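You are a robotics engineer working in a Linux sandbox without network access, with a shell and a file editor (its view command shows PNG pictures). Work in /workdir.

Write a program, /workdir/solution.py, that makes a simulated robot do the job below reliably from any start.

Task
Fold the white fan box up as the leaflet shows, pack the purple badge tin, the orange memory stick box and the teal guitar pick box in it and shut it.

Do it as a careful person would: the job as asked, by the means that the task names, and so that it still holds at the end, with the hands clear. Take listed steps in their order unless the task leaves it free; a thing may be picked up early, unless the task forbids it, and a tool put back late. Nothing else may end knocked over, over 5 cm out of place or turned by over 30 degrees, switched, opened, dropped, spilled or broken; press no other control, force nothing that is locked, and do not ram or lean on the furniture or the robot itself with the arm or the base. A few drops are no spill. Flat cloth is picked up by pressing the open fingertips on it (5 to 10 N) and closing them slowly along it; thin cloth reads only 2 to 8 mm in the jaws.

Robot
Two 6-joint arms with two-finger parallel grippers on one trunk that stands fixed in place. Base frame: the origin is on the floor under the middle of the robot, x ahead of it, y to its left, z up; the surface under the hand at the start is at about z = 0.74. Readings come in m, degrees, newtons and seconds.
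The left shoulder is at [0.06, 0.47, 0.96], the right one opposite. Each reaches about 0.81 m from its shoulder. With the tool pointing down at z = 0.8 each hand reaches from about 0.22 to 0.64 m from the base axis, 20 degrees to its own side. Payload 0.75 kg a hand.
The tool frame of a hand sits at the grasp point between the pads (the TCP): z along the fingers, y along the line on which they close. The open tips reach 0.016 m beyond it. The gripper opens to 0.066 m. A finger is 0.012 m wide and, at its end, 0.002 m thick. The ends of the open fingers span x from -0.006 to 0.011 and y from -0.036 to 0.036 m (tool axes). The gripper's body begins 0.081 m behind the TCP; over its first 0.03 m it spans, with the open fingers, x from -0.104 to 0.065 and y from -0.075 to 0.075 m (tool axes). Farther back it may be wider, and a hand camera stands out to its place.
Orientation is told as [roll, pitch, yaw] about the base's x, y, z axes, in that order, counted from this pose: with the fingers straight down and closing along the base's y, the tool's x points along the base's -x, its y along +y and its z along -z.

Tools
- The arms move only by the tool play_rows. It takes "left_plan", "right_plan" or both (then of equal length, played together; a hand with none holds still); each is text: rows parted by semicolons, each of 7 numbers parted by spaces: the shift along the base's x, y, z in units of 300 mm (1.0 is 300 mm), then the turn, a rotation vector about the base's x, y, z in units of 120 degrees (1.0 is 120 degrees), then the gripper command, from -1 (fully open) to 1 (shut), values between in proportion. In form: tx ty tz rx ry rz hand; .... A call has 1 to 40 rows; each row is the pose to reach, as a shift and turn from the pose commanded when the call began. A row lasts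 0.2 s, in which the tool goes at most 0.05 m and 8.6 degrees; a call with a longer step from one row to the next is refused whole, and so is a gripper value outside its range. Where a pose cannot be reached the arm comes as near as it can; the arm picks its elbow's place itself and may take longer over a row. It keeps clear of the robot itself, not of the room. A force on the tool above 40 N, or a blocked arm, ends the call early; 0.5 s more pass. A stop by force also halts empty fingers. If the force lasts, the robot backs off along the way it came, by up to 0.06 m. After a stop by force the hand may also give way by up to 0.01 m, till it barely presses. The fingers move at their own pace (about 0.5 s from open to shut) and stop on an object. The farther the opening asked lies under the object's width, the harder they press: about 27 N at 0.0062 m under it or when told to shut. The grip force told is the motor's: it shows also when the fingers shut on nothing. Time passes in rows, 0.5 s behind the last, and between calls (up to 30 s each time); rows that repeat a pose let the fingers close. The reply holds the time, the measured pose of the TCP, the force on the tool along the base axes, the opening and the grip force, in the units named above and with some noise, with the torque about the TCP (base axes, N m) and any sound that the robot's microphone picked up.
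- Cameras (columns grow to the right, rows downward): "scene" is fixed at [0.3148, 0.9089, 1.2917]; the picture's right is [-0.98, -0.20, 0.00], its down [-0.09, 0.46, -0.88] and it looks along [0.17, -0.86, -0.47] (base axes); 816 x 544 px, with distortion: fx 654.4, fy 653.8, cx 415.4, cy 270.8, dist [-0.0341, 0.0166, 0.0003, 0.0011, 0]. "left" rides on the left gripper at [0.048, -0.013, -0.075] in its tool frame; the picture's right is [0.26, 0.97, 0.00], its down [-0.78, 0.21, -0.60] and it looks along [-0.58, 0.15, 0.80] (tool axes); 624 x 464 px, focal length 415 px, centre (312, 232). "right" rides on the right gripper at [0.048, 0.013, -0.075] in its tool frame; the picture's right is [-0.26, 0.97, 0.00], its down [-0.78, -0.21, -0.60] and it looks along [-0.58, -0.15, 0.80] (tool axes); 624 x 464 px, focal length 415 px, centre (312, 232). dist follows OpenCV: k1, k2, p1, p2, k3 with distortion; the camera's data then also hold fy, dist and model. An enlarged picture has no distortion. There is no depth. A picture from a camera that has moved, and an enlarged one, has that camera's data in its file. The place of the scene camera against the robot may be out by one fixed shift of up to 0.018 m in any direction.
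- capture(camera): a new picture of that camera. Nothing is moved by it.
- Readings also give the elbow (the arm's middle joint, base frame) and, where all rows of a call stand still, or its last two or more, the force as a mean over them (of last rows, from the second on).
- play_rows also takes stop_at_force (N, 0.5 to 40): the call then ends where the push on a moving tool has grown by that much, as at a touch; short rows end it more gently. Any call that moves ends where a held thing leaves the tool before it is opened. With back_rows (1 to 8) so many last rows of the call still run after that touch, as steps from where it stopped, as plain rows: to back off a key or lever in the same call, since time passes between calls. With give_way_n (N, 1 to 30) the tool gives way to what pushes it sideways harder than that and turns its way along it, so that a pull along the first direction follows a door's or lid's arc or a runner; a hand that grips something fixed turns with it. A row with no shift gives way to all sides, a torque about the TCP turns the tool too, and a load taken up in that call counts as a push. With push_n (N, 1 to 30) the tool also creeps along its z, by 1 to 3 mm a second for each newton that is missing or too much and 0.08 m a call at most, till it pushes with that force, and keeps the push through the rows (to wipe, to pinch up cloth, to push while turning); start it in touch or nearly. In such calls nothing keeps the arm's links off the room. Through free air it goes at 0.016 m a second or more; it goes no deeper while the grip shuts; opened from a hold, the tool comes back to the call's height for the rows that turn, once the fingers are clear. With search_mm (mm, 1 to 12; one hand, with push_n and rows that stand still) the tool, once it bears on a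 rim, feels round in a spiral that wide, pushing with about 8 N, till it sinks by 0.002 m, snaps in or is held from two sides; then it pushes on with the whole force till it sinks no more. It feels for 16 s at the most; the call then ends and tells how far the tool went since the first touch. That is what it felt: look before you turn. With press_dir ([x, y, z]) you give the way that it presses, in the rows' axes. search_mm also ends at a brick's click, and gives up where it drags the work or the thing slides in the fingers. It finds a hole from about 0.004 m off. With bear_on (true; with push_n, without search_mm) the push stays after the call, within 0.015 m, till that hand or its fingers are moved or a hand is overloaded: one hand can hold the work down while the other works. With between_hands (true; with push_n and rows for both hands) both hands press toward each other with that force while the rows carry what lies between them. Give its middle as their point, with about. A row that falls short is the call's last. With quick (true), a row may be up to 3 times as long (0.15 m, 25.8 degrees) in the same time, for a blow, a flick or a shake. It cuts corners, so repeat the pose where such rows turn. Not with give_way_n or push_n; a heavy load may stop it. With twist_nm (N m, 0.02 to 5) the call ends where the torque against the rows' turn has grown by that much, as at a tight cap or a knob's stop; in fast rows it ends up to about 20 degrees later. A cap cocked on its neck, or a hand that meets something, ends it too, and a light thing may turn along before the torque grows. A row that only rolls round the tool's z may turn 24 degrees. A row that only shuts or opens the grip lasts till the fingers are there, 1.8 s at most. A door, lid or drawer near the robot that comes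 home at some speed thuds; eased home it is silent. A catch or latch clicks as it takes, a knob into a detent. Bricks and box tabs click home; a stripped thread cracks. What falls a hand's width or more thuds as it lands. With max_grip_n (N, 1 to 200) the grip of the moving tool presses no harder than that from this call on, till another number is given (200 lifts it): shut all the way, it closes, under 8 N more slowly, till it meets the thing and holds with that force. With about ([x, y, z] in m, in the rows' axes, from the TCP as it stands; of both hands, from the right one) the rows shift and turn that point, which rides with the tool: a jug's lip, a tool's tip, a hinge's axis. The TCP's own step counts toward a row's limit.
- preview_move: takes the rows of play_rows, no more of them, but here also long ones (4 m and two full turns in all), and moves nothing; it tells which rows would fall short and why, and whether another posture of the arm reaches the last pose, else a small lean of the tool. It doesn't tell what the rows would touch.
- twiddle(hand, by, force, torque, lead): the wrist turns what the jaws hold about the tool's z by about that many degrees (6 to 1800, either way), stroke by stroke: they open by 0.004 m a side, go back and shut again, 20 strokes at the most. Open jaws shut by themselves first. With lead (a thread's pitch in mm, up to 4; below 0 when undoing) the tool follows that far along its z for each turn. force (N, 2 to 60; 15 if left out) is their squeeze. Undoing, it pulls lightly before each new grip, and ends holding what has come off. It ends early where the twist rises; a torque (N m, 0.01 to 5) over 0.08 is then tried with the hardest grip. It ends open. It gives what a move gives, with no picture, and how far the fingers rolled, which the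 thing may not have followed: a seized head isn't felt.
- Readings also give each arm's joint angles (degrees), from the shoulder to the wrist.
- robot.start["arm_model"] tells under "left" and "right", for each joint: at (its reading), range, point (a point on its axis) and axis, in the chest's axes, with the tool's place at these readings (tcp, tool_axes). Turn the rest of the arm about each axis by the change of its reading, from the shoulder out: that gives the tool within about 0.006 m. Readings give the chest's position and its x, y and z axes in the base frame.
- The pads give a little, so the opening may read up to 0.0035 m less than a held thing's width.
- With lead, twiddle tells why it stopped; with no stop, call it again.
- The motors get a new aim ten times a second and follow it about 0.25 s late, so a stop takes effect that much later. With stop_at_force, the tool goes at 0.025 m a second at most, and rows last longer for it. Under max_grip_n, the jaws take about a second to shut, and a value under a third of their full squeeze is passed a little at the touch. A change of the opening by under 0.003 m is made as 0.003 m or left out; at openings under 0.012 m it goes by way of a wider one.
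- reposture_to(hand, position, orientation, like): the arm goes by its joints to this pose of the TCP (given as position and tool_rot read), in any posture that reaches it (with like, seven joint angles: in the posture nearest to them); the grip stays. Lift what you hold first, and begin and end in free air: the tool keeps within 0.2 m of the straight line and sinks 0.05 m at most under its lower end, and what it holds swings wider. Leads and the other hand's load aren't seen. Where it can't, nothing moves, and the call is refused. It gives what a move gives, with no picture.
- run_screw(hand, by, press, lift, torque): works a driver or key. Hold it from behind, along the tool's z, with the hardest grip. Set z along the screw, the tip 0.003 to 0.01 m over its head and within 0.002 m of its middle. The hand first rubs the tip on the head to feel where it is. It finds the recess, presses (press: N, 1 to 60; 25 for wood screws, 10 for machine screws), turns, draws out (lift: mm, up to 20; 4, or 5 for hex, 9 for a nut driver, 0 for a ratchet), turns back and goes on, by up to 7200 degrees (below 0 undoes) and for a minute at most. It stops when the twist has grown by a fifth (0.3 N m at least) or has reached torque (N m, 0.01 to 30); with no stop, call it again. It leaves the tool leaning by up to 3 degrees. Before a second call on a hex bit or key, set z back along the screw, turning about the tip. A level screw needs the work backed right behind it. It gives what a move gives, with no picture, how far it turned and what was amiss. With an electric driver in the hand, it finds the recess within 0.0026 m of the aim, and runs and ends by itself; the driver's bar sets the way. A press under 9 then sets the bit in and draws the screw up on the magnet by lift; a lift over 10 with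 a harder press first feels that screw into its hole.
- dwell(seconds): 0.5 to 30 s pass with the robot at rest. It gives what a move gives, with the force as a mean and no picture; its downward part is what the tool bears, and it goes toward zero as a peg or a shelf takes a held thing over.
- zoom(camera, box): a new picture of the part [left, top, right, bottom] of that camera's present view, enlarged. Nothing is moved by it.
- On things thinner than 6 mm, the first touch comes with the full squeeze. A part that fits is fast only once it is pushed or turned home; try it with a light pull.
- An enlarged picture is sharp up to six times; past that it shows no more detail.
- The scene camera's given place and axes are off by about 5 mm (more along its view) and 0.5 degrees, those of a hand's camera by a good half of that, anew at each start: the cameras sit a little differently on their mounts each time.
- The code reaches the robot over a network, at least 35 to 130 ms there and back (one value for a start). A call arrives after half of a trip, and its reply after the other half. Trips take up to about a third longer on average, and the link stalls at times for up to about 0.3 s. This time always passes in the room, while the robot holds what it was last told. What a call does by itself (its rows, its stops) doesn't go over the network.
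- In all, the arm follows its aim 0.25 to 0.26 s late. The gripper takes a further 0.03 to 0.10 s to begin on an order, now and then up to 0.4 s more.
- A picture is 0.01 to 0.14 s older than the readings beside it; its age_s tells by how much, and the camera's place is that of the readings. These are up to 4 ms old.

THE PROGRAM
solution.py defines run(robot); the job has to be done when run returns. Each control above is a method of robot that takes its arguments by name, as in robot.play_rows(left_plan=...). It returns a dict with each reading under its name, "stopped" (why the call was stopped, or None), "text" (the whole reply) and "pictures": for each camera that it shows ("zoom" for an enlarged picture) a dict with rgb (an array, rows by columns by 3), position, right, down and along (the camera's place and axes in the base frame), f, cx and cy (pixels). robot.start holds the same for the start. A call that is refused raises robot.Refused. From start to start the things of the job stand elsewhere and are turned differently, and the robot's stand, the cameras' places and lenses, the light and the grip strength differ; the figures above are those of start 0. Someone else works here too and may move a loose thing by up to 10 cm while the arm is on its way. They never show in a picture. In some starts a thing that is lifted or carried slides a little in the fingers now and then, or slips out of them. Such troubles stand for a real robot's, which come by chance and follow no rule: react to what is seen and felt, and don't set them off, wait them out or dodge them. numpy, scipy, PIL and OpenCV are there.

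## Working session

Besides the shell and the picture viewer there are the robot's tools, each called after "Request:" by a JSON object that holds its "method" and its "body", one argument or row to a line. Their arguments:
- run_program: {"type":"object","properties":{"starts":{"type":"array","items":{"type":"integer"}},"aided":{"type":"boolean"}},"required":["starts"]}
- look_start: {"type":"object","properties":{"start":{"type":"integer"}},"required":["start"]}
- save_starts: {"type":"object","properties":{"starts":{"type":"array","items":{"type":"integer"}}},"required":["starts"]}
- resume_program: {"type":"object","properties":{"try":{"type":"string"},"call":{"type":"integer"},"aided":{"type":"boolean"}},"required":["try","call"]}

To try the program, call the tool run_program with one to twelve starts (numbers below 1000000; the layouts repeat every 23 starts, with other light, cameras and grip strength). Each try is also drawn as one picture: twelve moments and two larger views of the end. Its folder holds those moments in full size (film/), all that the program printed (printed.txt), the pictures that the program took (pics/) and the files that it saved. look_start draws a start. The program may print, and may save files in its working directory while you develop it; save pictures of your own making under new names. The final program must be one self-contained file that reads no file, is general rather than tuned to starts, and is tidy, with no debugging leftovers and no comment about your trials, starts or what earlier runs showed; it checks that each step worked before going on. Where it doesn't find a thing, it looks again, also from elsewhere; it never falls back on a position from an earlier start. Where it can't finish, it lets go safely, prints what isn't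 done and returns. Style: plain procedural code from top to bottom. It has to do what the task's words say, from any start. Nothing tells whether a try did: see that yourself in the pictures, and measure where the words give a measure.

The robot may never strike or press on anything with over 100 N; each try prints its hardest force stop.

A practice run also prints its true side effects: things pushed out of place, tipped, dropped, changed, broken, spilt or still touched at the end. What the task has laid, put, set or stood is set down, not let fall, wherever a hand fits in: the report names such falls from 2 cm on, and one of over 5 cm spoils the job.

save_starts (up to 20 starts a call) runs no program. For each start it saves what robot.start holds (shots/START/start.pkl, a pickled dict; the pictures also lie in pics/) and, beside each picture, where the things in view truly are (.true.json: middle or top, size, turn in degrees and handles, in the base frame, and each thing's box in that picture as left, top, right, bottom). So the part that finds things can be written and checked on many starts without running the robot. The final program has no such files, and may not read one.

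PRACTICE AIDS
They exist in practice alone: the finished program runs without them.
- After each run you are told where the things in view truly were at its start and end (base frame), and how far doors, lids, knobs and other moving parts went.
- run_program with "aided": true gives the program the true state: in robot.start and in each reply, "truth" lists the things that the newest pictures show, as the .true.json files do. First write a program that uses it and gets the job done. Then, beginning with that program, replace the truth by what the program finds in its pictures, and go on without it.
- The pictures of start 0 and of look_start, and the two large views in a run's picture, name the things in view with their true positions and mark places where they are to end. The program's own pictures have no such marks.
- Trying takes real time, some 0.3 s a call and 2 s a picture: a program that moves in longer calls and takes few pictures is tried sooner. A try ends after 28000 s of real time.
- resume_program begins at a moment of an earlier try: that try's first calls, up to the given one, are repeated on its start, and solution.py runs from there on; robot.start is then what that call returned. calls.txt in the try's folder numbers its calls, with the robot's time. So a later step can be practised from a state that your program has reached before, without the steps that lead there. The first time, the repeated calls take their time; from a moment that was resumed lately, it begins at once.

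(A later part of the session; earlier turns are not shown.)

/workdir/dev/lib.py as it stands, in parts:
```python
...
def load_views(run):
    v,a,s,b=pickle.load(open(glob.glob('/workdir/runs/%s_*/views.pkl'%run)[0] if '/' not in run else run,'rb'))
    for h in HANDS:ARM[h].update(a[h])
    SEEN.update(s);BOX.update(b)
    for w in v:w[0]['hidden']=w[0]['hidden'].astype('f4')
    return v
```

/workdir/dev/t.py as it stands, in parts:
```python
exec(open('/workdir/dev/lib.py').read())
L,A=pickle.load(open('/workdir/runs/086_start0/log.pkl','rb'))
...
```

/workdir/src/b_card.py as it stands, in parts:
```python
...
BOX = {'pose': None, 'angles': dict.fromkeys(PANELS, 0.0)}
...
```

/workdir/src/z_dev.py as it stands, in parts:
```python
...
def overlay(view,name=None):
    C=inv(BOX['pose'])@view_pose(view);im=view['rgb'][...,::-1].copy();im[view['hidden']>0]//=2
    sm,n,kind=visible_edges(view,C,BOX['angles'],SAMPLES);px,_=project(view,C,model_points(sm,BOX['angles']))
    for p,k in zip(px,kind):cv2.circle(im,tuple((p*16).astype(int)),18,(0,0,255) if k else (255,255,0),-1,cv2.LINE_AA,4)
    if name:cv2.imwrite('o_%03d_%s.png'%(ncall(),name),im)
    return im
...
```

Request:
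{"method": "run_program", "body": {
  "starts": [2,3,5,6,7,8,9,10],
  "aided": true
}}

```text
start 2: the program ran to its end; ended at 709 s after 428 calls; force stops 3, the hardest at 42 N; side effects: none; picture: runs/090_start2/film.png
truly, at the start (base frame, m): white fan box middle [0.523, 0.173, 0.741], turned 3.0 degrees; purple badge tin middle [0.491, -0.126, 0.758], turned 162.0 degrees; white fan box inside top [0.523, 0.175, 0.743], turned 3.0 degrees; orange memory stick box middle [0.435, -0.183, 0.757], turned 143.0 degrees; teal guitar pick box middle [0.409, -0.258, 0.757], turned 159.0 degrees; white fan box left side middle [0.414, 0.168, 0.741], turned to 0.0 degrees (shut 90.0, open 0.0); brown goods board middle [0.443, -0.188, 0.744], turned 150.0 degrees; white fan box left front ear middle [0.42, 0.074, 0.741], turned to -0.0 degrees (shut 90.0, open 0.0); white fan box left back ear middle [0.41, 0.259, 0.741], turned to 0.0 degrees (shut 90.0, open 0.0); white fan box front wall middle [0.528, 0.082, 0.741], turned to -0.0 degrees (shut 90.0, open 0.0); white fan box wall top middle [0.53, 0.056, 0.741], turned to -0.0 degrees (shut 90.0, open 0.0); white fan box inner wall middle [0.531, 0.031, 0.741], turned to 0.0 degrees (shut 90.0, open 0.0); white fan box back wall middle [0.518, 0.265, 0.741], turned to -0.0 degrees (shut 90.0, open 0.0); white fan box left lid wing middle [0.415, 0.349, 0.741], turned to 0.0 degrees (shut 90.0, open 0.0); white fan box right side middle [0.632, 0.179, 0.741], turned to 0.0 degrees (shut 90.0, open 0.0); white fan box lid middle [0.514, 0.351, 0.741], turned to 0.0 degrees (shut 90.0, open 0.0)
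truly, at the end (base frame, m): white fan box middle [0.401, 0.378, 0.749], turned 174.0 degrees; purple badge tin middle [0.491, -0.126, 0.758], turned 162.0 degrees; white fan box inside top [0.401, 0.376, 0.751], turned 174.0 degrees; orange memory stick box middle [0.435, -0.183, 0.757], turned 143.0 degrees; teal guitar pick box middle [0.409, -0.258, 0.757], turned 159.0 degrees; white fan box right back ear middle [0.331, 0.319, 0.779], turned to 83.4 degrees (shut 90.0, open 0.0); white fan box right side middle [0.314, 0.389, 0.772], turned to 85.5 degrees (shut 90.0, open 0.0); white fan box right front ear middle [0.349, 0.455, 0.769], turned to 83.2 degrees (shut 90.0, open 0.0); white fan box left back ear middle [0.457, 0.304, 0.78], turned to 82.3 degrees (shut 90.0, open 0.0); white fan box back wall middle [0.391, 0.287, 0.753], turned to -8.6 degrees (shut 90.0, open 0.0); white fan box left side middle [0.49, 0.369, 0.772], turned to 83.0 degrees (shut 90.0, open 0.0); white fan box right lid wing middle [0.283, 0.21, 0.746], turned to 0.1 degrees (shut 90.0, open 0.0); white fan box left front ear middle [0.47, 0.442, 0.77], turned to 82.0 degrees (shut 90.0, open 0.0); white fan box front wall middle [0.411, 0.469, 0.743], turned to 0.7 degrees (shut 90.0, open 0.0); white fan box lid middle [0.381, 0.201, 0.746], turned to 0.1 degrees (shut 90.0, open 0.0); white fan box wall top middle [0.414, 0.494, 0.742], turned to 14.1 degrees (shut 90.0, open 0.0)
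truly, parts that move: white fan box left side turns from 90 (shut) to 0 (open) degrees: 0 at the start, 0 to 149.5 on the way, 83 at the end; white fan box left front ear turns from 90 (shut) to 0 (open) degrees: -0 at the start, -28.1 to 154.8 on the way, 82 at the end; white fan box left back ear turns from 90 (shut) to 0 (open) degrees: 0 at the start, -28.3 to 154.8 on the way, 82.3 at the end; white fan box front wall turns from 90 (shut) to 0 (open) degrees: -0 at the start, -3.1 to 5.6 on the way, 0.7 at the end; white fan box wall top turns from 90 (shut) to 0 (open) degrees: -0 at the start, -0 to 64.1 on the way, 14.1 at the end; white fan box inner wall turns from 90 (shut) to 0 (open) degrees: 0 at the start, 0 to 76.9 on the way, 13.3 at the end; white fan box back wall turns from 90 (shut) to 0 (open) degrees: -0 at the start, -8.7 to 0.1 on the way, -8.6 at the end; white fan box left lid wing turns from 90 (shut) to 0 (open) degrees: 0 at the start, 0 to 0.1 on the way, 0.1 at the end
Stopped: the box was lost from sight. Not done: fold front, pack goods, fold wings, fold tuck, shut.

start 3: the program ran to its end; ended at 297 s after 195 calls; force stops 2, the hardest at 40 N; side effects: none; picture: runs/090_start3/film.png
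truly, at the start (base frame, m): white fan box middle [0.421, 0.29, 0.741], turned -91.0 degrees; purple badge tin middle [0.438, -0.018, 0.758], turned -167.0 degrees; white fan box inside top [0.422, 0.29, 0.743], turned -91.0 degrees; orange memory stick box middle [0.42, -0.096, 0.757], turned 174.0 degrees; teal guitar pick box middle [0.437, -0.174, 0.757], turned -170.0 degrees; white fan box right front ear middle [0.324, 0.182, 0.741], turned to -0.0 degrees (shut 90.0, open 0.0); white fan box front wall middle [0.329, 0.291, 0.741], turned to -0.0 degrees (shut 90.0, open 0.0); white fan box wall top middle [0.303, 0.292, 0.741], turned to -0.0 degrees (shut 90.0, open 0.0); brown goods board middle [0.43, -0.096, 0.744], turned -179.0 degrees; white fan box right side middle [0.419, 0.18, 0.741], turned to 0.0 degrees (shut 90.0, open 0.0); white fan box inner wall middle [0.277, 0.292, 0.741], turned to 0.0 degrees (shut 90.0, open 0.0); white fan box right back ear middle [0.51, 0.179, 0.741], turned to 0.0 degrees (shut 90.0, open 0.0); white fan box left front ear middle [0.328, 0.4, 0.741], turned to -0.0 degrees (shut 90.0, open 0.0); white fan box back wall middle [0.512, 0.288, 0.741], turned to -0.0 degrees (shut 90.0, open 0.0); white fan box left side middle [0.423, 0.399, 0.741], turned to 0.0 degrees (shut 90.0, open 0.0); white fan box left back ear middle [0.514, 0.397, 0.741], turned to 0.0 degrees (shut 90.0, open 0.0)
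truly, at the end (base frame, m): white fan box middle [0.454, 0.354, 0.742], turned -110.0 degrees; purple badge tin middle [0.438, -0.018, 0.758], turned -167.0 degrees; white fan box inside top [0.455, 0.353, 0.743], turned -110.0 degrees; orange memory stick box middle [0.42, -0.096, 0.757], turned 174.0 degrees; teal guitar pick box middle [0.437, -0.174, 0.757], turned -170.0 degrees; white fan box right front ear middle [0.333, 0.295, 0.763], turned to -14.0 degrees (shut 90.0, open 0.0); white fan box inner wall middle [0.319, 0.402, 0.742], turned to -0.0 degrees (shut 90.0, open 0.0); white fan box wall top middle [0.343, 0.394, 0.742], turned to -0.0 degrees (shut 90.0, open 0.0); white fan box front wall middle [0.367, 0.385, 0.742], turned to 0.2 degrees (shut 90.0, open 0.0); white fan box right side middle [0.424, 0.27, 0.764], turned to 84.0 degrees (shut 90.0, open 0.0); white fan box left front ear middle [0.399, 0.48, 0.76], turned to -9.4 degrees (shut 90.0, open 0.0); white fan box left side middle [0.486, 0.444, 0.762], turned to 66.2 degrees (shut 90.0, open 0.0); white fan box right back ear middle [0.507, 0.234, 0.763], turned to -14.3 degrees (shut 90.0, open 0.0); white fan box back wall middle [0.54, 0.323, 0.742], turned to -0.0 degrees (shut 90.0, open 0.0); white fan box left back ear middle [0.573, 0.417, 0.76], turned to -9.6 degrees (shut 90.0, open 0.0); brown goods board middle [0.43, -0.096, 0.744], turned -179.0 degrees
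truly, parts that move: white fan box right front ear turns from 90 (shut) to 0 (open) degrees: -0 at the start, -34.9 to 0.1 on the way, -14 at the end; white fan box front wall turns from 90 (shut) to 0 (open) degrees: -0 at the start, -0 to 0.2 on the way, 0.2 at the end; white fan box wall top turns from 90 (shut) to 0 (open) degrees: -0 at the start, -0 to -0 on the way, -0 at the end; white fan box right side turns from 90 (shut) to 0 (open) degrees: 0 at the start, 0 to 151.2 on the way, 84 at the end; white fan box inner wall turns from 90 (shut) to 0 (open) degrees: 0 at the start, 0 to 0 on the way, -0 at the end; white fan box right back ear turns from 90 (shut) to 0 (open) degrees: 0 at the start, -35.3 to 0.1 on the way, -14.3 at the end; white fan box left front ear turns from 90 (shut) to 0 (open) degrees: -0 at the start, -33.4 to -0 on the way, -9.4 at the end; white fan box back wall turns from 90 (shut) to 0 (open) degrees: -0 at the start, -0 to 2.2 on the way, -0 at the end
Stopped: the box was lost from sight. Not done: fold ears, crease front, fold front, pack goods, fold wings, fold tuck, shut.

start 5: the program ran to its end; ended at 677 s after 427 calls; force stops 2, the hardest at 41 N; side effects: none; picture: runs/090_start5/film.png
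truly, at the start (base frame, m): white fan box middle [0.364, 0.195, 0.741], turned -108.0 degrees; purple badge tin middle [0.443, -0.205, 0.758], turned 75.0 degrees; white fan box inside top [0.366, 0.194, 0.743], turned -108.0 degrees; orange memory stick box middle [0.382, -0.152, 0.757], turned 56.0 degrees; teal guitar pick box middle [0.306, -0.13, 0.757], turned 72.0 degrees; white fan box left side middle [0.398, 0.299, 0.741], turned to 0.0 degrees (shut 90.0, open 0.0); white fan box back wall middle [0.452, 0.167, 0.741], turned to -0.0 degrees (shut 90.0, open 0.0); white fan box left back ear middle [0.485, 0.271, 0.741], turned to 0.0 degrees (shut 90.0, open 0.0); white fan box front wall middle [0.277, 0.223, 0.741], turned to -0.0 degrees (shut 90.0, open 0.0); white fan box left front ear middle [0.308, 0.327, 0.741], turned to -0.0 degrees (shut 90.0, open 0.0); brown goods board middle [0.378, -0.161, 0.744], turned 63.0 degrees; white fan box wall top middle [0.252, 0.231, 0.741], turned to -0.0 degrees (shut 90.0, open 0.0); white fan box right side middle [0.331, 0.091, 0.741], turned to 0.0 degrees (shut 90.0, open 0.0); white fan box lid middle [0.534, 0.14, 0.741], turned to 0.0 degrees (shut 90.0, open 0.0); white fan box right back ear middle [0.418, 0.063, 0.741], turned to 0.0 degrees (shut 90.0, open 0.0); white fan box left lid wing middle [0.567, 0.234, 0.741], turned to 0.0 degrees (shut 90.0, open 0.0)
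truly, at the end (base frame, m): white fan box middle [0.403, 0.401, 0.742], turned 171.0 degrees; purple badge tin middle [0.443, -0.205, 0.758], turned 75.0 degrees; white fan box inside top [0.403, 0.399, 0.743], turned 171.0 degrees; orange memory stick box middle [0.382, -0.152, 0.757], turned 56.0 degrees; teal guitar pick box middle [0.306, -0.13, 0.757], turned 72.0 degrees; white fan box right back ear middle [0.329, 0.343, 0.767], turned to 83.0 degrees (shut 90.0, open 0.0); white fan box right side middle [0.315, 0.415, 0.764], turned to 83.0 degrees (shut 90.0, open 0.0); white fan box right front ear middle [0.354, 0.479, 0.767], turned to 83.5 degrees (shut 90.0, open 0.0); white fan box inner wall middle [0.42, 0.502, 0.794], turned to 43.6 degrees (shut 90.0, open 0.0); white fan box back wall middle [0.389, 0.31, 0.742], turned to -0.0 degrees (shut 90.0, open 0.0); white fan box left back ear middle [0.454, 0.323, 0.766], turned to 82.6 degrees (shut 90.0, open 0.0); white fan box right lid wing middle [0.277, 0.238, 0.742], turned to 0.1 degrees (shut 90.0, open 0.0); white fan box lid middle [0.375, 0.225, 0.741], turned to 0.0 degrees (shut 90.0, open 0.0); white fan box wall top middle [0.421, 0.507, 0.77], turned to 29.9 degrees (shut 90.0, open 0.0); white fan box left side middle [0.49, 0.387, 0.764], turned to 85.9 degrees (shut 90.0, open 0.0); white fan box front wall middle [0.418, 0.488, 0.754], turned to 34.5 degrees (shut 90.0, open 0.0)
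truly, parts that move: white fan box left side turns from 90 (shut) to 0 (open) degrees: 0 at the start, 0 to 149.6 on the way, 85.9 at the end; white fan box back wall turns from 90 (shut) to 0 (open) degrees: -0 at the start, -1 to 0.1 on the way, -0 at the end; white fan box left back ear turns from 90 (shut) to 0 (open) degrees: 0 at the start, -34.8 to 154.8 on the way, 82.6 at the end; white fan box front wall turns from 90 (shut) to 0 (open) degrees: -0 at the start, -0.1 to 76.1 on the way, 34.5 at the end; white fan box left front ear turns from 90 (shut) to 0 (open) degrees: -0 at the start, -34.5 to 154.4 on the way, 82.4 at the end; white fan box wall top turns from 90 (shut) to 0 (open) degrees: -0 at the start, -0 to 59.8 on the way, 29.9 at the end; white fan box right side turns from 90 (shut) to 0 (open) degrees: 0 at the start, 0 to 148.3 on the way, 83 at the end; white fan box lid turns from 90 (shut) to 0 (open) degrees: 0 at the start, -0.1 to 0.2 on the way, 0 at the end
Stopped: the box does not move. Not done: fold front, pack goods, fold wings, fold tuck, shut.

start 6: the program ran to its end; ended at 754 s after 459 calls; force stops 2, the hardest at 43 N; side effects: none; picture: runs/090_start6/film.png
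truly, at the start (base frame, m): white fan box middle [0.448, 0.164, 0.741], turned -35.0 degrees; purple badge tin middle [0.392, -0.211, 0.758], turned -60.0 degrees; white fan box inside top [0.449, 0.166, 0.743], turned -35.0 degrees; orange memory stick box middle [0.472, -0.206, 0.757], turned -79.0 degrees; teal guitar pick box middle [0.542, -0.168, 0.757], turned -63.0 degrees; brown goods board middle [0.469, -0.197, 0.744], turned -72.0 degrees; white fan box left front ear middle [0.304, 0.149, 0.741], turned to -0.0 degrees (shut 90.0, open 0.0); white fan box wall top middle [0.381, 0.068, 0.741], turned to -0.0 degrees (shut 90.0, open 0.0); white fan box front wall middle [0.395, 0.089, 0.741], turned to -0.0 degrees (shut 90.0, open 0.0); white fan box inner wall middle [0.366, 0.047, 0.741], turned to 0.0 degrees (shut 90.0, open 0.0); white fan box left side middle [0.358, 0.227, 0.741], turned to 0.0 degrees (shut 90.0, open 0.0); white fan box right front ear middle [0.484, 0.025, 0.741], turned to -0.0 degrees (shut 90.0, open 0.0); white fan box right side middle [0.537, 0.102, 0.741], turned to 0.0 degrees (shut 90.0, open 0.0); white fan box left back ear middle [0.41, 0.301, 0.741], turned to 0.0 degrees (shut 90.0, open 0.0); white fan box back wall middle [0.5, 0.24, 0.741], turned to -0.0 degrees (shut 90.0, open 0.0); white fan box right back ear middle [0.589, 0.177, 0.741], turned to 0.0 degrees (shut 90.0, open 0.0)
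truly, at the end (base frame, m): white fan box middle [0.402, 0.395, 0.742], turned 171.0 degrees; purple badge tin middle [0.392, -0.211, 0.758], turned -60.0 degrees; white fan box inside top [0.401, 0.393, 0.743], turned 171.0 degrees; orange memory stick box middle [0.472, -0.206, 0.757], turned -79.0 degrees; teal guitar pick box middle [0.542, -0.168, 0.757], turned -63.0 degrees; white fan box right back ear middle [0.328, 0.337, 0.767], turned to 83.2 degrees (shut 90.0, open 0.0); white fan box right side middle [0.314, 0.409, 0.764], turned to 84.0 degrees (shut 90.0, open 0.0); white fan box right front ear middle [0.352, 0.472, 0.767], turned to 84.0 degrees (shut 90.0, open 0.0); white fan box back wall middle [0.388, 0.304, 0.742], turned to -0.2 degrees (shut 90.0, open 0.0); white fan box inner wall middle [0.418, 0.501, 0.792], turned to 45.3 degrees (shut 90.0, open 0.0); white fan box left back ear middle [0.454, 0.317, 0.766], turned to 82.7 degrees (shut 90.0, open 0.0); white fan box right lid wing middle [0.276, 0.231, 0.742], turned to 0.0 degrees (shut 90.0, open 0.0); white fan box lid middle [0.374, 0.219, 0.741], turned to 0.2 degrees (shut 90.0, open 0.0); white fan box wall top middle [0.419, 0.503, 0.767], turned to 24.8 degrees (shut 90.0, open 0.0); white fan box left side middle [0.489, 0.381, 0.764], turned to 84.5 degrees (shut 90.0, open 0.0); white fan box front wall middle [0.415, 0.482, 0.753], turned to 30.6 degrees (shut 90.0, open 0.0)
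truly, parts that move: white fan box left front ear turns from 90 (shut) to 0 (open) degrees: -0 at the start, -28.8 to 156.7 on the way, 83.3 at the end; white fan box wall top turns from 90 (shut) to 0 (open) degrees: -0 at the start, -0 to 55.2 on the way, 24.8 at the end; white fan box front wall turns from 90 (shut) to 0 (open) degrees: -0 at the start, -0.1 to 68.7 on the way, 30.6 at the end; white fan box inner wall turns from 90 (shut) to 0 (open) degrees: 0 at the start, 0 to 82.8 on the way, 45.3 at the end; white fan box left side turns from 90 (shut) to 0 (open) degrees: 0 at the start, 0 to 149.7 on the way, 84.5 at the end; white fan box right front ear turns from 90 (shut) to 0 (open) degrees: -0 at the start, -29.3 to 158.6 on the way, 84 at the end; white fan box right side turns from 90 (shut) to 0 (open) degrees: 0 at the start, 0 to 149.7 on the way, 84 at the end; white fan box left back ear turns from 90 (shut) to 0 (open) degrees: 0 at the start, -29 to 156.3 on the way, 82.7 at the end
Stopped: the box does not move. Not done: fold front, pack goods, fold wings, fold tuck, shut.

start 7: the program ran to its end; ended at 1141 s after 700 calls; force stops 2, the hardest at 40 N; side effects: none; picture: runs/090_start7/film.png
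truly, at the start (base frame, m): white fan box middle [0.492, 0.216, 0.741], turned 8.0 degrees; purple badge tin middle [0.543, -0.205, 0.758], turned 97.0 degrees; white fan box inside top [0.492, 0.218, 0.743], turned 8.0 degrees; orange memory stick box middle [0.467, -0.178, 0.757], turned 78.0 degrees; teal guitar pick box middle [0.388, -0.186, 0.757], turned 94.0 degrees; white fan box left side middle [0.384, 0.2, 0.741], turned to 0.0 degrees (shut 90.0, open 0.0); white fan box left front ear middle [0.398, 0.107, 0.741], turned to -0.0 degrees (shut 90.0, open 0.0); white fan box left back ear middle [0.371, 0.29, 0.741], turned to 0.0 degrees (shut 90.0, open 0.0); white fan box front wall middle [0.505, 0.125, 0.741], turned to -0.0 degrees (shut 90.0, open 0.0); white fan box back wall middle [0.479, 0.307, 0.741], turned to -0.0 degrees (shut 90.0, open 0.0); white fan box wall top middle [0.509, 0.099, 0.741], turned to -0.0 degrees (shut 90.0, open 0.0); white fan box left lid wing middle [0.368, 0.381, 0.741], turned to 0.0 degrees (shut 90.0, open 0.0); white fan box inner wall middle [0.513, 0.074, 0.741], turned to 0.0 degrees (shut 90.0, open 0.0); white fan box lid middle [0.466, 0.392, 0.741], turned to 0.0 degrees (shut 90.0, open 0.0); white fan box right side middle [0.6, 0.232, 0.741], turned to 0.0 degrees (shut 90.0, open 0.0); brown goods board middle [0.466, -0.188, 0.744], turned 85.0 degrees
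truly, at the end (base frame, m): white fan box middle [0.377, 0.168, 0.741], turned -18.0 degrees; white fan box left back ear middle [0.339, 0.249, 0.764], turned to 89.3 degrees (shut 90.0, open 0.0); white fan box left lid wing middle [0.301, 0.196, 0.772], turned to 91.5 degrees (shut 90.0, open 0.0); white fan box back wall middle [0.399, 0.235, 0.764], turned to 87.0 degrees (shut 90.0, open 0.0); white fan box lid middle [0.38, 0.175, 0.789], turned to 91.1 degrees (shut 90.0, open 0.0); white fan box left side middle [0.295, 0.194, 0.764], turned to 89.1 degrees (shut 90.0, open 0.0); white fan box wall top middle [0.357, 0.105, 0.787], turned to 83.5 degrees (shut 90.0, open 0.0); white fan box left front ear middle [0.302, 0.123, 0.764], turned to 89.6 degrees (shut 90.0, open 0.0); white fan box lid flap middle [0.36, 0.113, 0.772], turned to 88.1 degrees (shut 90.0, open 0.0); white fan box inner wall middle [0.359, 0.109, 0.765], turned to 95.5 degrees (shut 90.0, open 0.0); white fan box right lid wing middle [0.456, 0.147, 0.772], turned to 93.6 degrees (shut 90.0, open 0.0); white fan box front wall middle [0.356, 0.102, 0.764], turned to 89.4 degrees (shut 90.0, open 0.0); brown goods board middle [0.466, -0.188, 0.744], turned 85.0 degrees; white fan box right side middle [0.46, 0.142, 0.764], turned to 89.1 degrees (shut 90.0, open 0.0)
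truly, parts that move: white fan box left side turns from 90 (shut) to 0 (open) degrees: 0 at the start, 0 to 149.6 on the way, 89.1 at the end; white fan box left front ear turns from 90 (shut) to 0 (open) degrees: -0 at the start, -28.5 to 156.5 on the way, 89.6 at the end; white fan box left back ear turns from 90 (shut) to 0 (open) degrees: 0 at the start, -28.7 to 155.8 on the way, 89.3 at the end; white fan box front wall turns from 90 (shut) to 0 (open) degrees: -0 at the start, -0.1 to 91.2 on the way, 89.4 at the end; white fan box back wall turns from 90 (shut) to 0 (open) degrees: -0 at the start, -0.6 to 90.6 on the way, 87 at the end; white fan box wall top turns from 90 (shut) to 0 (open) degrees: -0 at the start, -0 to 85.9 on the way, 83.5 at the end; white fan box left lid wing turns from 90 (shut) to 0 (open) degrees: 0 at the start, 0 to 169 on the way, 91.5 at the end; white fan box inner wall turns from 90 (shut) to 0 (open) degrees: 0 at the start, -0.1 to 116.5 on the way, 95.5 at the end
The box is folded, packed and shut.

start 8: the program ran to its end; ended at 1215 s after 683 calls; force stops 2, the hardest at 40 N; side effects: none; picture: runs/090_start8/film.png
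truly, at the start (base frame, m): white fan box middle [0.441, 0.144, 0.741], turned -16.0 degrees; purple badge tin middle [0.394, -0.254, 0.758], turned 22.0 degrees; white fan box inside top [0.442, 0.146, 0.743], turned -16.0 degrees; orange memory stick box middle [0.4, -0.174, 0.757], turned 3.0 degrees; teal guitar pick box middle [0.372, -0.1, 0.757], turned 19.0 degrees; white fan box left front ear middle [0.31, 0.083, 0.741], turned to -0.0 degrees (shut 90.0, open 0.0); white fan box left side middle [0.336, 0.174, 0.741], turned to 0.0 degrees (shut 90.0, open 0.0); white fan box front wall middle [0.416, 0.056, 0.741], turned to -0.0 degrees (shut 90.0, open 0.0); white fan box wall top middle [0.409, 0.031, 0.741], turned to -0.0 degrees (shut 90.0, open 0.0); brown goods board middle [0.39, -0.176, 0.744], turned 10.0 degrees; white fan box inner wall middle [0.402, 0.006, 0.741], turned to 0.0 degrees (shut 90.0, open 0.0); white fan box left back ear middle [0.362, 0.262, 0.741], turned to 0.0 degrees (shut 90.0, open 0.0); white fan box back wall middle [0.467, 0.232, 0.741], turned to -0.0 degrees (shut 90.0, open 0.0); white fan box right front ear middle [0.52, 0.023, 0.741], turned to -0.0 degrees (shut 90.0, open 0.0); white fan box right side middle [0.546, 0.114, 0.741], turned to 0.0 degrees (shut 90.0, open 0.0); white fan box left lid wing middle [0.396, 0.345, 0.741], turned to 0.0 degrees (shut 90.0, open 0.0)
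truly, at the end (base frame, m): white fan box middle [0.383, 0.173, 0.741], turned -19.0 degrees; white fan box inside top [0.383, 0.174, 0.743], turned -19.0 degrees; white fan box left back ear middle [0.346, 0.255, 0.764], turned to 89.3 degrees (shut 90.0, open 0.0); white fan box left lid wing middle [0.306, 0.204, 0.77], turned to 88.6 degrees (shut 90.0, open 0.0); white fan box left side middle [0.301, 0.201, 0.764], turned to 89.2 degrees (shut 90.0, open 0.0); white fan box lid middle [0.385, 0.179, 0.786], turned to 92.8 degrees (shut 90.0, open 0.0); white fan box back wall middle [0.406, 0.239, 0.764], turned to 87.2 degrees (shut 90.0, open 0.0); white fan box wall top middle [0.361, 0.11, 0.787], turned to 82.3 degrees (shut 90.0, open 0.0); brown goods board middle [0.39, -0.176, 0.744], turned 10.0 degrees; white fan box lid flap middle [0.364, 0.118, 0.768], turned to 86.7 degrees (shut 90.0, open 0.0); white fan box inner wall middle [0.362, 0.114, 0.765], turned to 96.7 degrees (shut 90.0, open 0.0); white fan box front wall middle [0.36, 0.107, 0.764], turned to 89.4 degrees (shut 90.0, open 0.0); white fan box right lid wing middle [0.461, 0.15, 0.77], turned to 93.4 degrees (shut 90.0, open 0.0); white fan box right side middle [0.465, 0.144, 0.764], turned to 89.1 degrees (shut 90.0, open 0.0); yellow kids t-shirt middle [0.633, -0.286, 0.772], its own corners (two of the hem, then the upper outer ends) [[0.554, -0.29, 0.741], [0.626, -0.282, 0.741], [0.682, -0.384, 0.741], [0.578, -0.209, 0.741]], the middle of its top edge [0.717, -0.308, 0.745], 20% lying open
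truly, parts that move: white fan box left front ear turns from 90 (shut) to 0 (open) degrees: -0 at the start, -31.3 to 156.4 on the way, 89.6 at the end; white fan box left side turns from 90 (shut) to 0 (open) degrees: 0 at the start, 0 to 150.2 on the way, 89.2 at the end; white fan box front wall turns from 90 (shut) to 0 (open) degrees: -0 at the start, -0.1 to 91 on the way, 89.4 at the end; white fan box wall top turns from 90 (shut) to 0 (open) degrees: -0 at the start, -0 to 85 on the way, 82.3 at the end; white fan box inner wall turns from 90 (shut) to 0 (open) degrees: 0 at the start, 0 to 121.5 on the way, 96.7 at the end; white fan box left back ear turns from 90 (shut) to 0 (open) degrees: 0 at the start, -31.6 to 155 on the way, 89.3 at the end; white fan box back wall turns from 90 (shut) to 0 (open) degrees: -0 at the start, -1 to 90.6 on the way, 87.2 at the end; white fan box right front ear turns from 90 (shut) to 0 (open) degrees: -0 at the start, -28 to 157 on the way, 89.6 at the end
The box is folded, packed and shut.

start 9: the program ran to its end; ended at 1352 s after 792 calls; force stops 4, the hardest at 52 N; side effects: none; picture: runs/090_start9/film.png
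truly, at the start (base frame, m): white fan box middle [0.512, 0.195, 0.741], turned 0.0 degrees; purple badge tin middle [0.342, -0.201, 0.758], turned -13.0 degrees; white fan box inside top [0.512, 0.197, 0.743], turned 0.0 degrees; orange memory stick box middle [0.394, -0.139, 0.757], turned -32.0 degrees; teal guitar pick box middle [0.413, -0.062, 0.757], turned -16.0 degrees; white fan box left side middle [0.403, 0.194, 0.741], turned to 0.0 degrees (shut 90.0, open 0.0); white fan box left front ear middle [0.404, 0.1, 0.741], turned to -0.0 degrees (shut 90.0, open 0.0); white fan box left back ear middle [0.402, 0.285, 0.741], turned to 0.0 degrees (shut 90.0, open 0.0); white fan box front wall middle [0.513, 0.103, 0.741], turned to -0.0 degrees (shut 90.0, open 0.0); white fan box wall top middle [0.513, 0.077, 0.741], turned to -0.0 degrees (shut 90.0, open 0.0); white fan box inner wall middle [0.513, 0.052, 0.741], turned to 0.0 degrees (shut 90.0, open 0.0); white fan box back wall middle [0.511, 0.287, 0.741], turned to -0.0 degrees (shut 90.0, open 0.0); white fan box left lid wing middle [0.412, 0.375, 0.741], turned to 0.0 degrees (shut 90.0, open 0.0); brown goods board middle [0.385, -0.135, 0.744], turned -25.0 degrees; white fan box right side middle [0.621, 0.196, 0.741], turned to 0.0 degrees (shut 90.0, open 0.0); white fan box right front ear middle [0.622, 0.102, 0.741], turned to -0.0 degrees (shut 90.0, open 0.0)
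truly, at the end (base frame, m): white fan box middle [0.381, 0.176, 0.741], turned -17.0 degrees; white fan box inside top [0.382, 0.177, 0.743], turned -17.0 degrees; white fan box left back ear middle [0.342, 0.257, 0.764], turned to 89.3 degrees (shut 90.0, open 0.0); white fan box left lid wing middle [0.306, 0.204, 0.77], turned to 96.0 degrees (shut 90.0, open 0.0); white fan box left side middle [0.298, 0.201, 0.764], turned to 89.2 degrees (shut 90.0, open 0.0); white fan box back wall middle [0.402, 0.243, 0.764], turned to 87.2 degrees (shut 90.0, open 0.0); white fan box lid middle [0.384, 0.182, 0.787], turned to 92.7 degrees (shut 90.0, open 0.0); white fan box right back ear middle [0.46, 0.22, 0.764], turned to 89.4 degrees (shut 90.0, open 0.0); white fan box wall top middle [0.362, 0.113, 0.787], turned to 83.7 degrees (shut 90.0, open 0.0); white fan box left front ear middle [0.306, 0.13, 0.764], turned to 89.6 degrees (shut 90.0, open 0.0); white fan box lid flap middle [0.364, 0.121, 0.769], turned to 86.8 degrees (shut 90.0, open 0.0); white fan box inner wall middle [0.363, 0.116, 0.765], turned to 95.3 degrees (shut 90.0, open 0.0); white fan box right lid wing middle [0.46, 0.156, 0.77], turned to 92.5 degrees (shut 90.0, open 0.0); white fan box front wall middle [0.361, 0.109, 0.764], turned to 89.4 degrees (shut 90.0, open 0.0); brown goods board middle [0.385, -0.135, 0.744], turned -25.0 degrees; white fan box right side middle [0.464, 0.15, 0.764], turned to 89.1 degrees (shut 90.0, open 0.0)
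truly, parts that move: white fan box left side turns from 90 (shut) to 0 (open) degrees: 0 at the start, 0 to 150 on the way, 89.2 at the end; white fan box left front ear turns from 90 (shut) to 0 (open) degrees: -0 at the start, -29.9 to 154.1 on the way, 89.6 at the end; white fan box left back ear turns from 90 (shut) to 0 (open) degrees: 0 at the start, -30.1 to 155.8 on the way, 89.3 at the end; white fan box front wall turns from 90 (shut) to 0 (open) degrees: -0 at the start, -0.1 to 91.4 on the way, 89.4 at the end; white fan box wall top turns from 90 (shut) to 0 (open) degrees: -0 at the start, -0 to 86 on the way, 83.7 at the end; white fan box inner wall turns from 90 (shut) to 0 (open) degrees: 0 at the start, 0 to 111.7 on the way, 95.3 at the end; white fan box back wall turns from 90 (shut) to 0 (open) degrees: -0 at the start, -0.8 to 90.6 on the way, 87.2 at the end; white fan box left lid wing turns from 90 (shut) to 0 (open) degrees: 0 at the start, 0 to 169.6 on the way, 96 at the end
The box is folded, packed and shut.

start 10: the program did not end by itself; ended at 617 s after 394 calls; force stops 2, the hardest at 41 N; side effects: fan box flap is still touched; picture: runs/090_start10/film.png
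truly, at the start (base frame, m): white fan box middle [0.458, 0.287, 0.741], turned -47.0 degrees; purple badge tin middle [0.396, 0.032, 0.758], turned -160.0 degrees; white fan box inside top [0.459, 0.289, 0.743], turned -47.0 degrees; orange memory stick box middle [0.387, -0.048, 0.757], turned -179.0 degrees; teal guitar pick box middle [0.413, -0.123, 0.757], turned -163.0 degrees; brown goods board middle [0.397, -0.046, 0.744], turned -172.0 degrees; white fan box left side middle [0.384, 0.368, 0.741], turned to 0.0 degrees (shut 90.0, open 0.0); white fan box left front ear middle [0.315, 0.303, 0.741], turned to -0.0 degrees (shut 90.0, open 0.0); white fan box front wall middle [0.39, 0.225, 0.741], turned to -0.0 degrees (shut 90.0, open 0.0); white fan box left back ear middle [0.451, 0.429, 0.741], turned to 0.0 degrees (shut 90.0, open 0.0); white fan box wall top middle [0.371, 0.208, 0.741], turned to -0.0 degrees (shut 90.0, open 0.0); white fan box back wall middle [0.525, 0.35, 0.741], turned to -0.0 degrees (shut 90.0, open 0.0); white fan box inner wall middle [0.353, 0.19, 0.741], turned to 0.0 degrees (shut 90.0, open 0.0); white fan box right side middle [0.532, 0.207, 0.741], turned to 0.0 degrees (shut 90.0, open 0.0); white fan box left lid wing middle [0.524, 0.483, 0.741], turned to 0.0 degrees (shut 90.0, open 0.0); white fan box right front ear middle [0.463, 0.143, 0.741], turned to -0.0 degrees (shut 90.0, open 0.0)
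truly, at the end (base frame, m): white fan box middle [0.406, 0.378, 0.742], turned 173.0 degrees; purple badge tin middle [0.396, 0.032, 0.758], turned -160.0 degrees; white fan box inside top [0.406, 0.376, 0.743], turned 173.0 degrees; orange memory stick box middle [0.387, -0.048, 0.757], turned -179.0 degrees; teal guitar pick box middle [0.413, -0.123, 0.757], turned -163.0 degrees; white fan box lid flap middle [0.374, 0.12, 0.741], turned to -0.1 degrees (shut 90.0, open 0.0); white fan box lid middle [0.384, 0.201, 0.742], turned to 0.1 degrees (shut 90.0, open 0.0); white fan box right lid wing middle [0.285, 0.211, 0.742], turned to 0.0 degrees (shut 90.0, open 0.0); white fan box left lid wing middle [0.482, 0.186, 0.742], turned to 0.1 degrees (shut 90.0, open 0.0); brown goods board middle [0.397, -0.046, 0.744], turned -172.0 degrees; white fan box inner wall middle [0.419, 0.483, 0.79], turned to 39.5 degrees (shut 90.0, open 0.0); white fan box back wall middle [0.394, 0.287, 0.742], turned to -0.1 degrees (shut 90.0, open 0.0); white fan box right front ear middle [0.354, 0.454, 0.767], turned to 83.6 degrees (shut 90.0, open 0.0); white fan box wall top middle [0.419, 0.488, 0.766], turned to 36.7 degrees (shut 90.0, open 0.0); white fan box right back ear middle [0.334, 0.317, 0.767], turned to 82.5 degrees (shut 90.0, open 0.0); white fan box front wall middle [0.417, 0.467, 0.752], turned to 28.1 degrees (shut 90.0, open 0.0)
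truly, parts that move: white fan box left side turns from 90 (shut) to 0 (open) degrees: 0 at the start, 0 to 149.8 on the way, 85.3 at the end; white fan box left front ear turns from 90 (shut) to 0 (open) degrees: -0 at the start, -29.3 to 154.4 on the way, 82.4 at the end; white fan box front wall turns from 90 (shut) to 0 (open) degrees: -0 at the start, -0.1 to 63.8 on the way, 28.1 at the end; white fan box left back ear turns from 90 (shut) to 0 (open) degrees: 0 at the start, -29.6 to 154.3 on the way, 81.9 at the end; white fan box wall top turns from 90 (shut) to 0 (open) degrees: -0 at the start, -0 to 66 on the way, 36.7 at the end; white fan box back wall turns from 90 (shut) to 0 (open) degrees: -0 at the start, -0.9 to 0.4 on the way, -0.1 at the end; white fan box inner wall turns from 90 (shut) to 0 (open) degrees: 0 at the start, 0 to 75.7 on the way, 39.5 at the end; white fan box right side turns from 90 (shut) to 0 (open) degrees: 0 at the start, 0 to 148.6 on the way, 84 at the end
```

```bash
cd /workdir; for s in 2 3 5 6 7 8 9 10; do echo "-- $s"; grep -n "SILENT\|NOT THERE\|LOST\|MOVED\|Error" runs/090_start$s/log.txt | cut -c1-60 | head -12 | tr '\n' ';'; echo; done; cat runs/090_start10/printed.txt | tail -5;  tail -8 runs/090_start10/log.txt | cut -c1-170; ls runs/090_start10
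```

```text
-- 2
14:LOST 0.03;62:SILENT right [ -9.  -6. -22.];65:SILENT right [10.  9. 34.];66:SILENT right [ -0. -11. -22.];69:SILENT right [-1. 13. 33.];87:r0.35/4 r0.07/2 MOVED;93:r0.22/2 MOVED;94:LOST 0.49;95:LOST 0.40;96:LOST 0.40;97:LOST 0.07;
-- 3
35:r0.12/3 MOVED;38:LOST 0.06;39:LOST 0.07;40:LOST 0.10;41:LOST 0.06;
-- 5
21:r0.01/1 MOVED;22:LOST 0.44;43:SILENT right [  1. -10. -20.];45:SILENT right [ 4. 10. 30.];59:SILENT right [ 6.  5. 24.];72:LOST 0.42;76:LOST 0.44;80:LOST 0.45;84:LOST 0.44;88:LOST 0.43;92:LOST 0.45;
-- 6
6:LOST 0.08;57:MOVED;71:SILENT right [ -5.  -6. -21.];75:SILENT right [ 7.  7. 31.];76:SILENT right [ -3.  -9. -21.];80:SILENT right [ 3. 12. 31.];
-- 7
11:LOST 0.06;53:SILENT right [-18.   7.  11.];56:SILENT right [ 13. -10. -27.];154:SILENT right [ -4.  -6. -22.];
-- 8
6:LOST 0.32;12:LOST 0.07;44:LOST 0.09;
-- 9
16:LOST 0.02;19:LOST 0.08;38:LOST 0.14;80:SILENT right [ -4.  -6. -21.];82:SILENT right [ 6.  9. 32.];84:r0.26/2 MOVED;97:SILENT right [ -4.  -7. -21.];
-- 10
6:LOST 0.18;66:LOST 0.45;76:LOST 0.39;80:LOST 0.42;
== crease_front t589 box 406 378 173 sR=84 F=29 T=37 I=40
SAVED t4 call 368
r0.97/1 carried rm25 t599 sL=85 F=29 T=37 I=40 @[-5 11] | tip [-92 1 79] err [0 1 -4] F [-0 -0 -5] gap 28/0N
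LOST 0.39
  sv 0.81 0.81 []  |pe 10 3 0.4 TRUE I=40(48) T=37(26)
brought t603 box 403 378 173 
r0.96/0 carried rm25 t612 T=37 I=40 @[-8 11] | tip [-91 0 82] err [2 0 -1] F [-0 -1 -5] gap 28/0N
LOST 0.42
calls.txt
film
film.png
log.txt
pics
printed.txt
solution.py
t1.pkl
t2.pkl
t3.pkl
t4.pkl
```

```bash
cd /workdir && grep -A32 "== fold_ears" runs/090_start2/log.txt | cut -c1-160; echo; tail -24 runs/090_start3/log.txt | head -14 | cut -c1-160
```

```text
== fold_ears t552 box 402 404 173 feR=84 beL=83 beR=84
SAVED t3 call 319
r0.73/1 r0.75/0 I 0>56 rm25 an17 (59/8) t563 T=25 I=27 @[-1 -2] | tip [-2 -103 4] err [0 1 2] F [9 -3 32] gap 54/8N
  sv 0.85 0.78 [46.] I=28 |pe 4 3 -0.5 TRUE T=7(0)
r0.55/2 r0.38/2 I 29>88 rm25 an27 (64/8) t580 T=18 I=50 @[0 -3] | tip [-2 -98 4] err [1 -7 4] F [9 -7 32] gap 54/8N
  sv 0.86 0.79 [46.] I=23 |pe 4 4 -0.5 TRUE I=19(23)
r0.65/3 r0.66/1 I 29>88 rm25 an24 (60/8) t596 T=13 I=75 @[-0 -2] | tip [0 -97 5] err [3 0 1] F [11 -2 29] gap 43/4N
  sv 0.79 0.70 [33.] I=33 |pe 4 4 -0.5 TRUE I=36(33)
r0.62/3 r0.55/1 I 41>88 rm25 an27 (48/2) t612 T=23 I=77 @[-1 -4] | tip [0 -93 4] err [3 4 -0] F [5 -0 25] gap 35/0N
  sv 0.80 0.70 [17.] I=43 |pe 4 4 -0.5 TRUE I=40(43)
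r0.74/3 r0.69/1 strip rm25 t631 T=64 I=74 @[-2 -2] | tip [-1 -113 5] err [2 -2 2] F [12 -7 35] gap 5/30N
ENDED stopped in row 2 (left hand): the force on the tool passed its limit a
  sv 0.70 0.59 [16.] T=43 |pe 3 -7 -0.1 TRUE I=41(45)
hold rm5 t647 I=41 @[-5 1] | tip [2 249 11] err [-1 -5 8] F [1 -1 21] gap 28/0N
r0.35/4 r0.07/2 MOVED
  sv 0.66 0.64 []  |pe 2 3 -1.0 TRUE B=-6(0) I=39(46)
r0.42/2 r0.49/2 F 5>52 rm25 an6 (54/6) t668 F=6 T=14 I=13 tk=4 @[2 -1] | tip [-2 -73 5] err [0 -6 -1] F [6 -8 25] gap 42/0N
  sv 0.64 0.41 [-14.] F=55 |pe 2 2 -0.8 TRUE tk=4(0) B=-9(0) F=1(55) I=13(46)
== crease_front t676 box 402 380 174 tilt 4 I=13 B=-9 tk=4
SAVED t4 call 408
r0.22/2 MOVED
LOST 0.49
LOST 0.40
LOST 0.40
LOST 0.07
Stopped: the box was lost from sight. Not done: fold front, pack goods, fold wings, fold tuck, shut.
Traceback (most recent call last):
  File "solution.py", line 1618, in do
    result = step(*args, **options)
  File "solution.py", line 1184, in roll_front
    refresh(h)
    ~~~~~~~^^^
  File "solution.py", line 921, in refresh

SAVED t2 call 163
r0.12/3 MOVED
  sv 0.53 0.52 []  |pe 26 -3 -0.7 TRUE feR=-14(0) feL=-13(0) sL=85(89) beR=-14(0) beL=-13(0)
r0.12/2 carried rm25 t277 sL=66 feL=-9 feR=-14 beL=-10 beR=-14 @[-59 26] | tip [-91 -0 77] err [2 -0 -6] F [-0 0 -4] gap 28/0N
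LOST 0.06
LOST 0.07
LOST 0.10
LOST 0.06
Stopped: the box was lost from sight. Not done: fold ears, crease front, fold front, pack goods, fold wings, fold tuck, shut.
Traceback (most recent call last):
  File "solution.py", line 1864, in job
    step()
    ~~~~^^
  File "solution.py", line 1692, in fold_ears
```

```bash
cd /workdir && df -h . | tail -1; free -g | head -2; du -sh runs; cat dev/lib.py; cat dev/mont.py; ls runs/090_start3/pics | tail -24 | tr '\n' ' '; sed -n 20,34p runs/090_start3/log.txt | cut -c1-150
```

```text
/dev/vda        252G  8.2G   73G  11% /
               total        used        free      shared  buff/cache   available
Mem:               3           0           3           0           0           3
6.8G	runs
import glob,sys,json
exec(''.join(open(f).read() for f in sorted(glob.glob('/workdir/src/*.py'))))
def load_views(run):
    v,a,s,b=pickle.load(open(glob.glob('/workdir/runs/%s_*/views.pkl'%run)[0] if '/' not in run else run,'rb'))
    for h in HANDS:ARM[h].update(a[h])
    SEEN.update(s);BOX.update(b)
    for w in v:w[0]['hidden']=w[0]['hidden'].astype('f4')
    return v
import cv2,numpy as np,glob,sys,os
# usage: mont.py run pattern cols width [first:last:step]
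run=sorted(glob.glob('/workdir/runs/%03d_*'%int(sys.argv[1])))[0]
fs=sorted(glob.glob(run+'/'+sys.argv[2]));cols=int(sys.argv[3]);w=int(sys.argv[4])
if len(sys.argv)>5:
    a=sys.argv[5]
    fs=fs[slice(*[int(x) if x else None for x in a.split(':')])] if ':' in a else [fs[int(i)] for i in a.split(',')]
ims=[]
for f in fs:
    im=cv2.imread(f);im=(255*(im/255.)**.8).astype('u1');im=cv2.resize(im,(w,int(w*im.shape[0]/im.shape[1])),interpolation=cv2.INTER_AREA)
    cv2.putText(im,os.path.basename(f)[:-4],(4,14),0,.5,(0,255,255),1);ims.append(im)
h=max(i.shape[0] for i in ims);ims=[np.pad(i,((0,h-i.shape[0]),(0,0),(0,0))) for i in ims]
while len(ims)%cols:ims.append(ims[0]*0)
cv2.imwrite('/workdir/dev/v.png',np.vstack([np.hstack(ims[i:i+cols]) for i in range(0,len(ims),cols)]));print(len(fs))
194_left.json 194_left.png 196_left.json 196_left.png 197_zoom.json 197_zoom.png 199_left.json 199_left.png 207_left.json 207_left.png 208_zoom.json 208_zoom.png 210_left.json 210_left.png 211_zoom.json 211_zoom.png 213_left.json 213_left.png 214_zoom.json 214_zoom.png 216_left.json 216_left.png 217_zoom.json 217_zoom.png   sv 0.89 0.75 [85.] sL=85 |pe 10 -3 -1.2 TRUE feL=-13(0) beL=-13(0)
r0.99/1 r0.98/0 sR 0>51 rm25 an11 (55/10) t184 sR=48 beL=-13 @[-9 0] | tip [78 1 5] err [1 -2 1] F [3 -9 28] gap 49/8N
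  sv 0.82 0.84 [122.] sR=20 |pe 9 -1 -1.2 TRUE feL=-13(0) beL=-13(0)
r0.96/0 r0.93/0 sR 20>75 rm25 an18 (59/9) t200 sR=73 beL=-13 @[-10 1] | tip [70 2 5] err [1 -0 1] F [2 -8 27] gap 47/8N
  sv 0.76 0.66 [69.] sR=34 |pe 10 -1 -0.5 TRUE feL=-13(0) beL=-13(0)
r0.86/1 r0.75/0 sR 34>125 rm25 an18 (53/3) t218 sR=138 feL=-13 feR=-6 beL=-13 beR=-6 @[-9 1] | tip [66 3 5] err [-3 0 2] F [2 -9 29] gap 13/8N
  sv 0.77 0.75 [95.] sR=71 |pe 10 -2 -0.5 TRUE feL=-13(0) beL=-13(0)
r0.99/1 r1.00/0 ENDED stopped in row 13 (left hand): the force on the tool passed its limit 
sR 71>165 rm25 an42 (49/0) t235 sR=143 feL=-13 feR=-14 beL=-13 beR=-14 @[-7 3] | tip [53 2 8] err [0 0 0] F [2 1 8] gap 18/3N
  sv 0.79 0.66 [64.] sR=78 |pe 10 -2 -0.6 TRUE feR=-8(0) feL=-13(0) beR=-8(0) beL=-13(0)
r0.77/2 r0.78/0 sR 78>165 rm25 an42 (48/0) t254 sR=151 feL=-13 feR=-35 beL=-13 beR=-35 @[-6 1] | tip [52 2 7] err [8 -1 5] F [8 -10 34] gap 15/12N
ENDED stopped in row 1 (left hand): the force on the tool passed its limit a
  sv 0.60 0.55 [36.] sR=83 |pe 31 -5 -0.3 TRUE feR=-14(0) beR=-14(0) feL=-13(0) sL=85(89) beL=-13(0)
== raise_sides t261 box 450 377 -115 sL=85 sR=84 feL=-13 feR=-14 beL=-13 beR=-14
SAVED t2 call 163
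```

```bash
cd /workdir && cat > dev/ov.py <<'E'
exec(open('/workdir/dev/lib.py').read())
# ov.py runs/xxx_startN i,j,k [cols width] : overlays of the believed model
V=load_views(sys.argv[1].rstrip('/')+'/views.pkl');ims=[]
w=int(sys.argv[4]) if len(sys.argv)>4 else 520;cols=int(sys.argv[3]) if len(sys.argv)>3 else 3
for i in map(int,sys.argv[2].split(',')):
    v,a,b,t=V[i];nxt=V[min((i%len(V))+2,len(V)-1)];BOX.update(pose=nxt[2],angles=nxt[1]) if len(sys.argv)>5 else BOX.update(pose=b,angles=a)
    im=overlay(v);im=cv2.resize(im,(w,int(w*.74)),interpolation=cv2.INTER_AREA);cv2.putText(im,'%d %s'%(i,v['camera']),(4,14),0,.5,(0,255,255),1);ims.append(im)
while len(ims)%cols:ims.append(ims[0]*0)
cv2.imwrite('/workdir/dev/v.png',np.vstack([np.hstack(ims[i:i+cols]) for i in range(0,len(ims),cols)]));print(len(V))
E
python3 dev/ov.py runs/090_start3 -14,-13,-12,-9,-8,-3 3 520
```

```text
67
```

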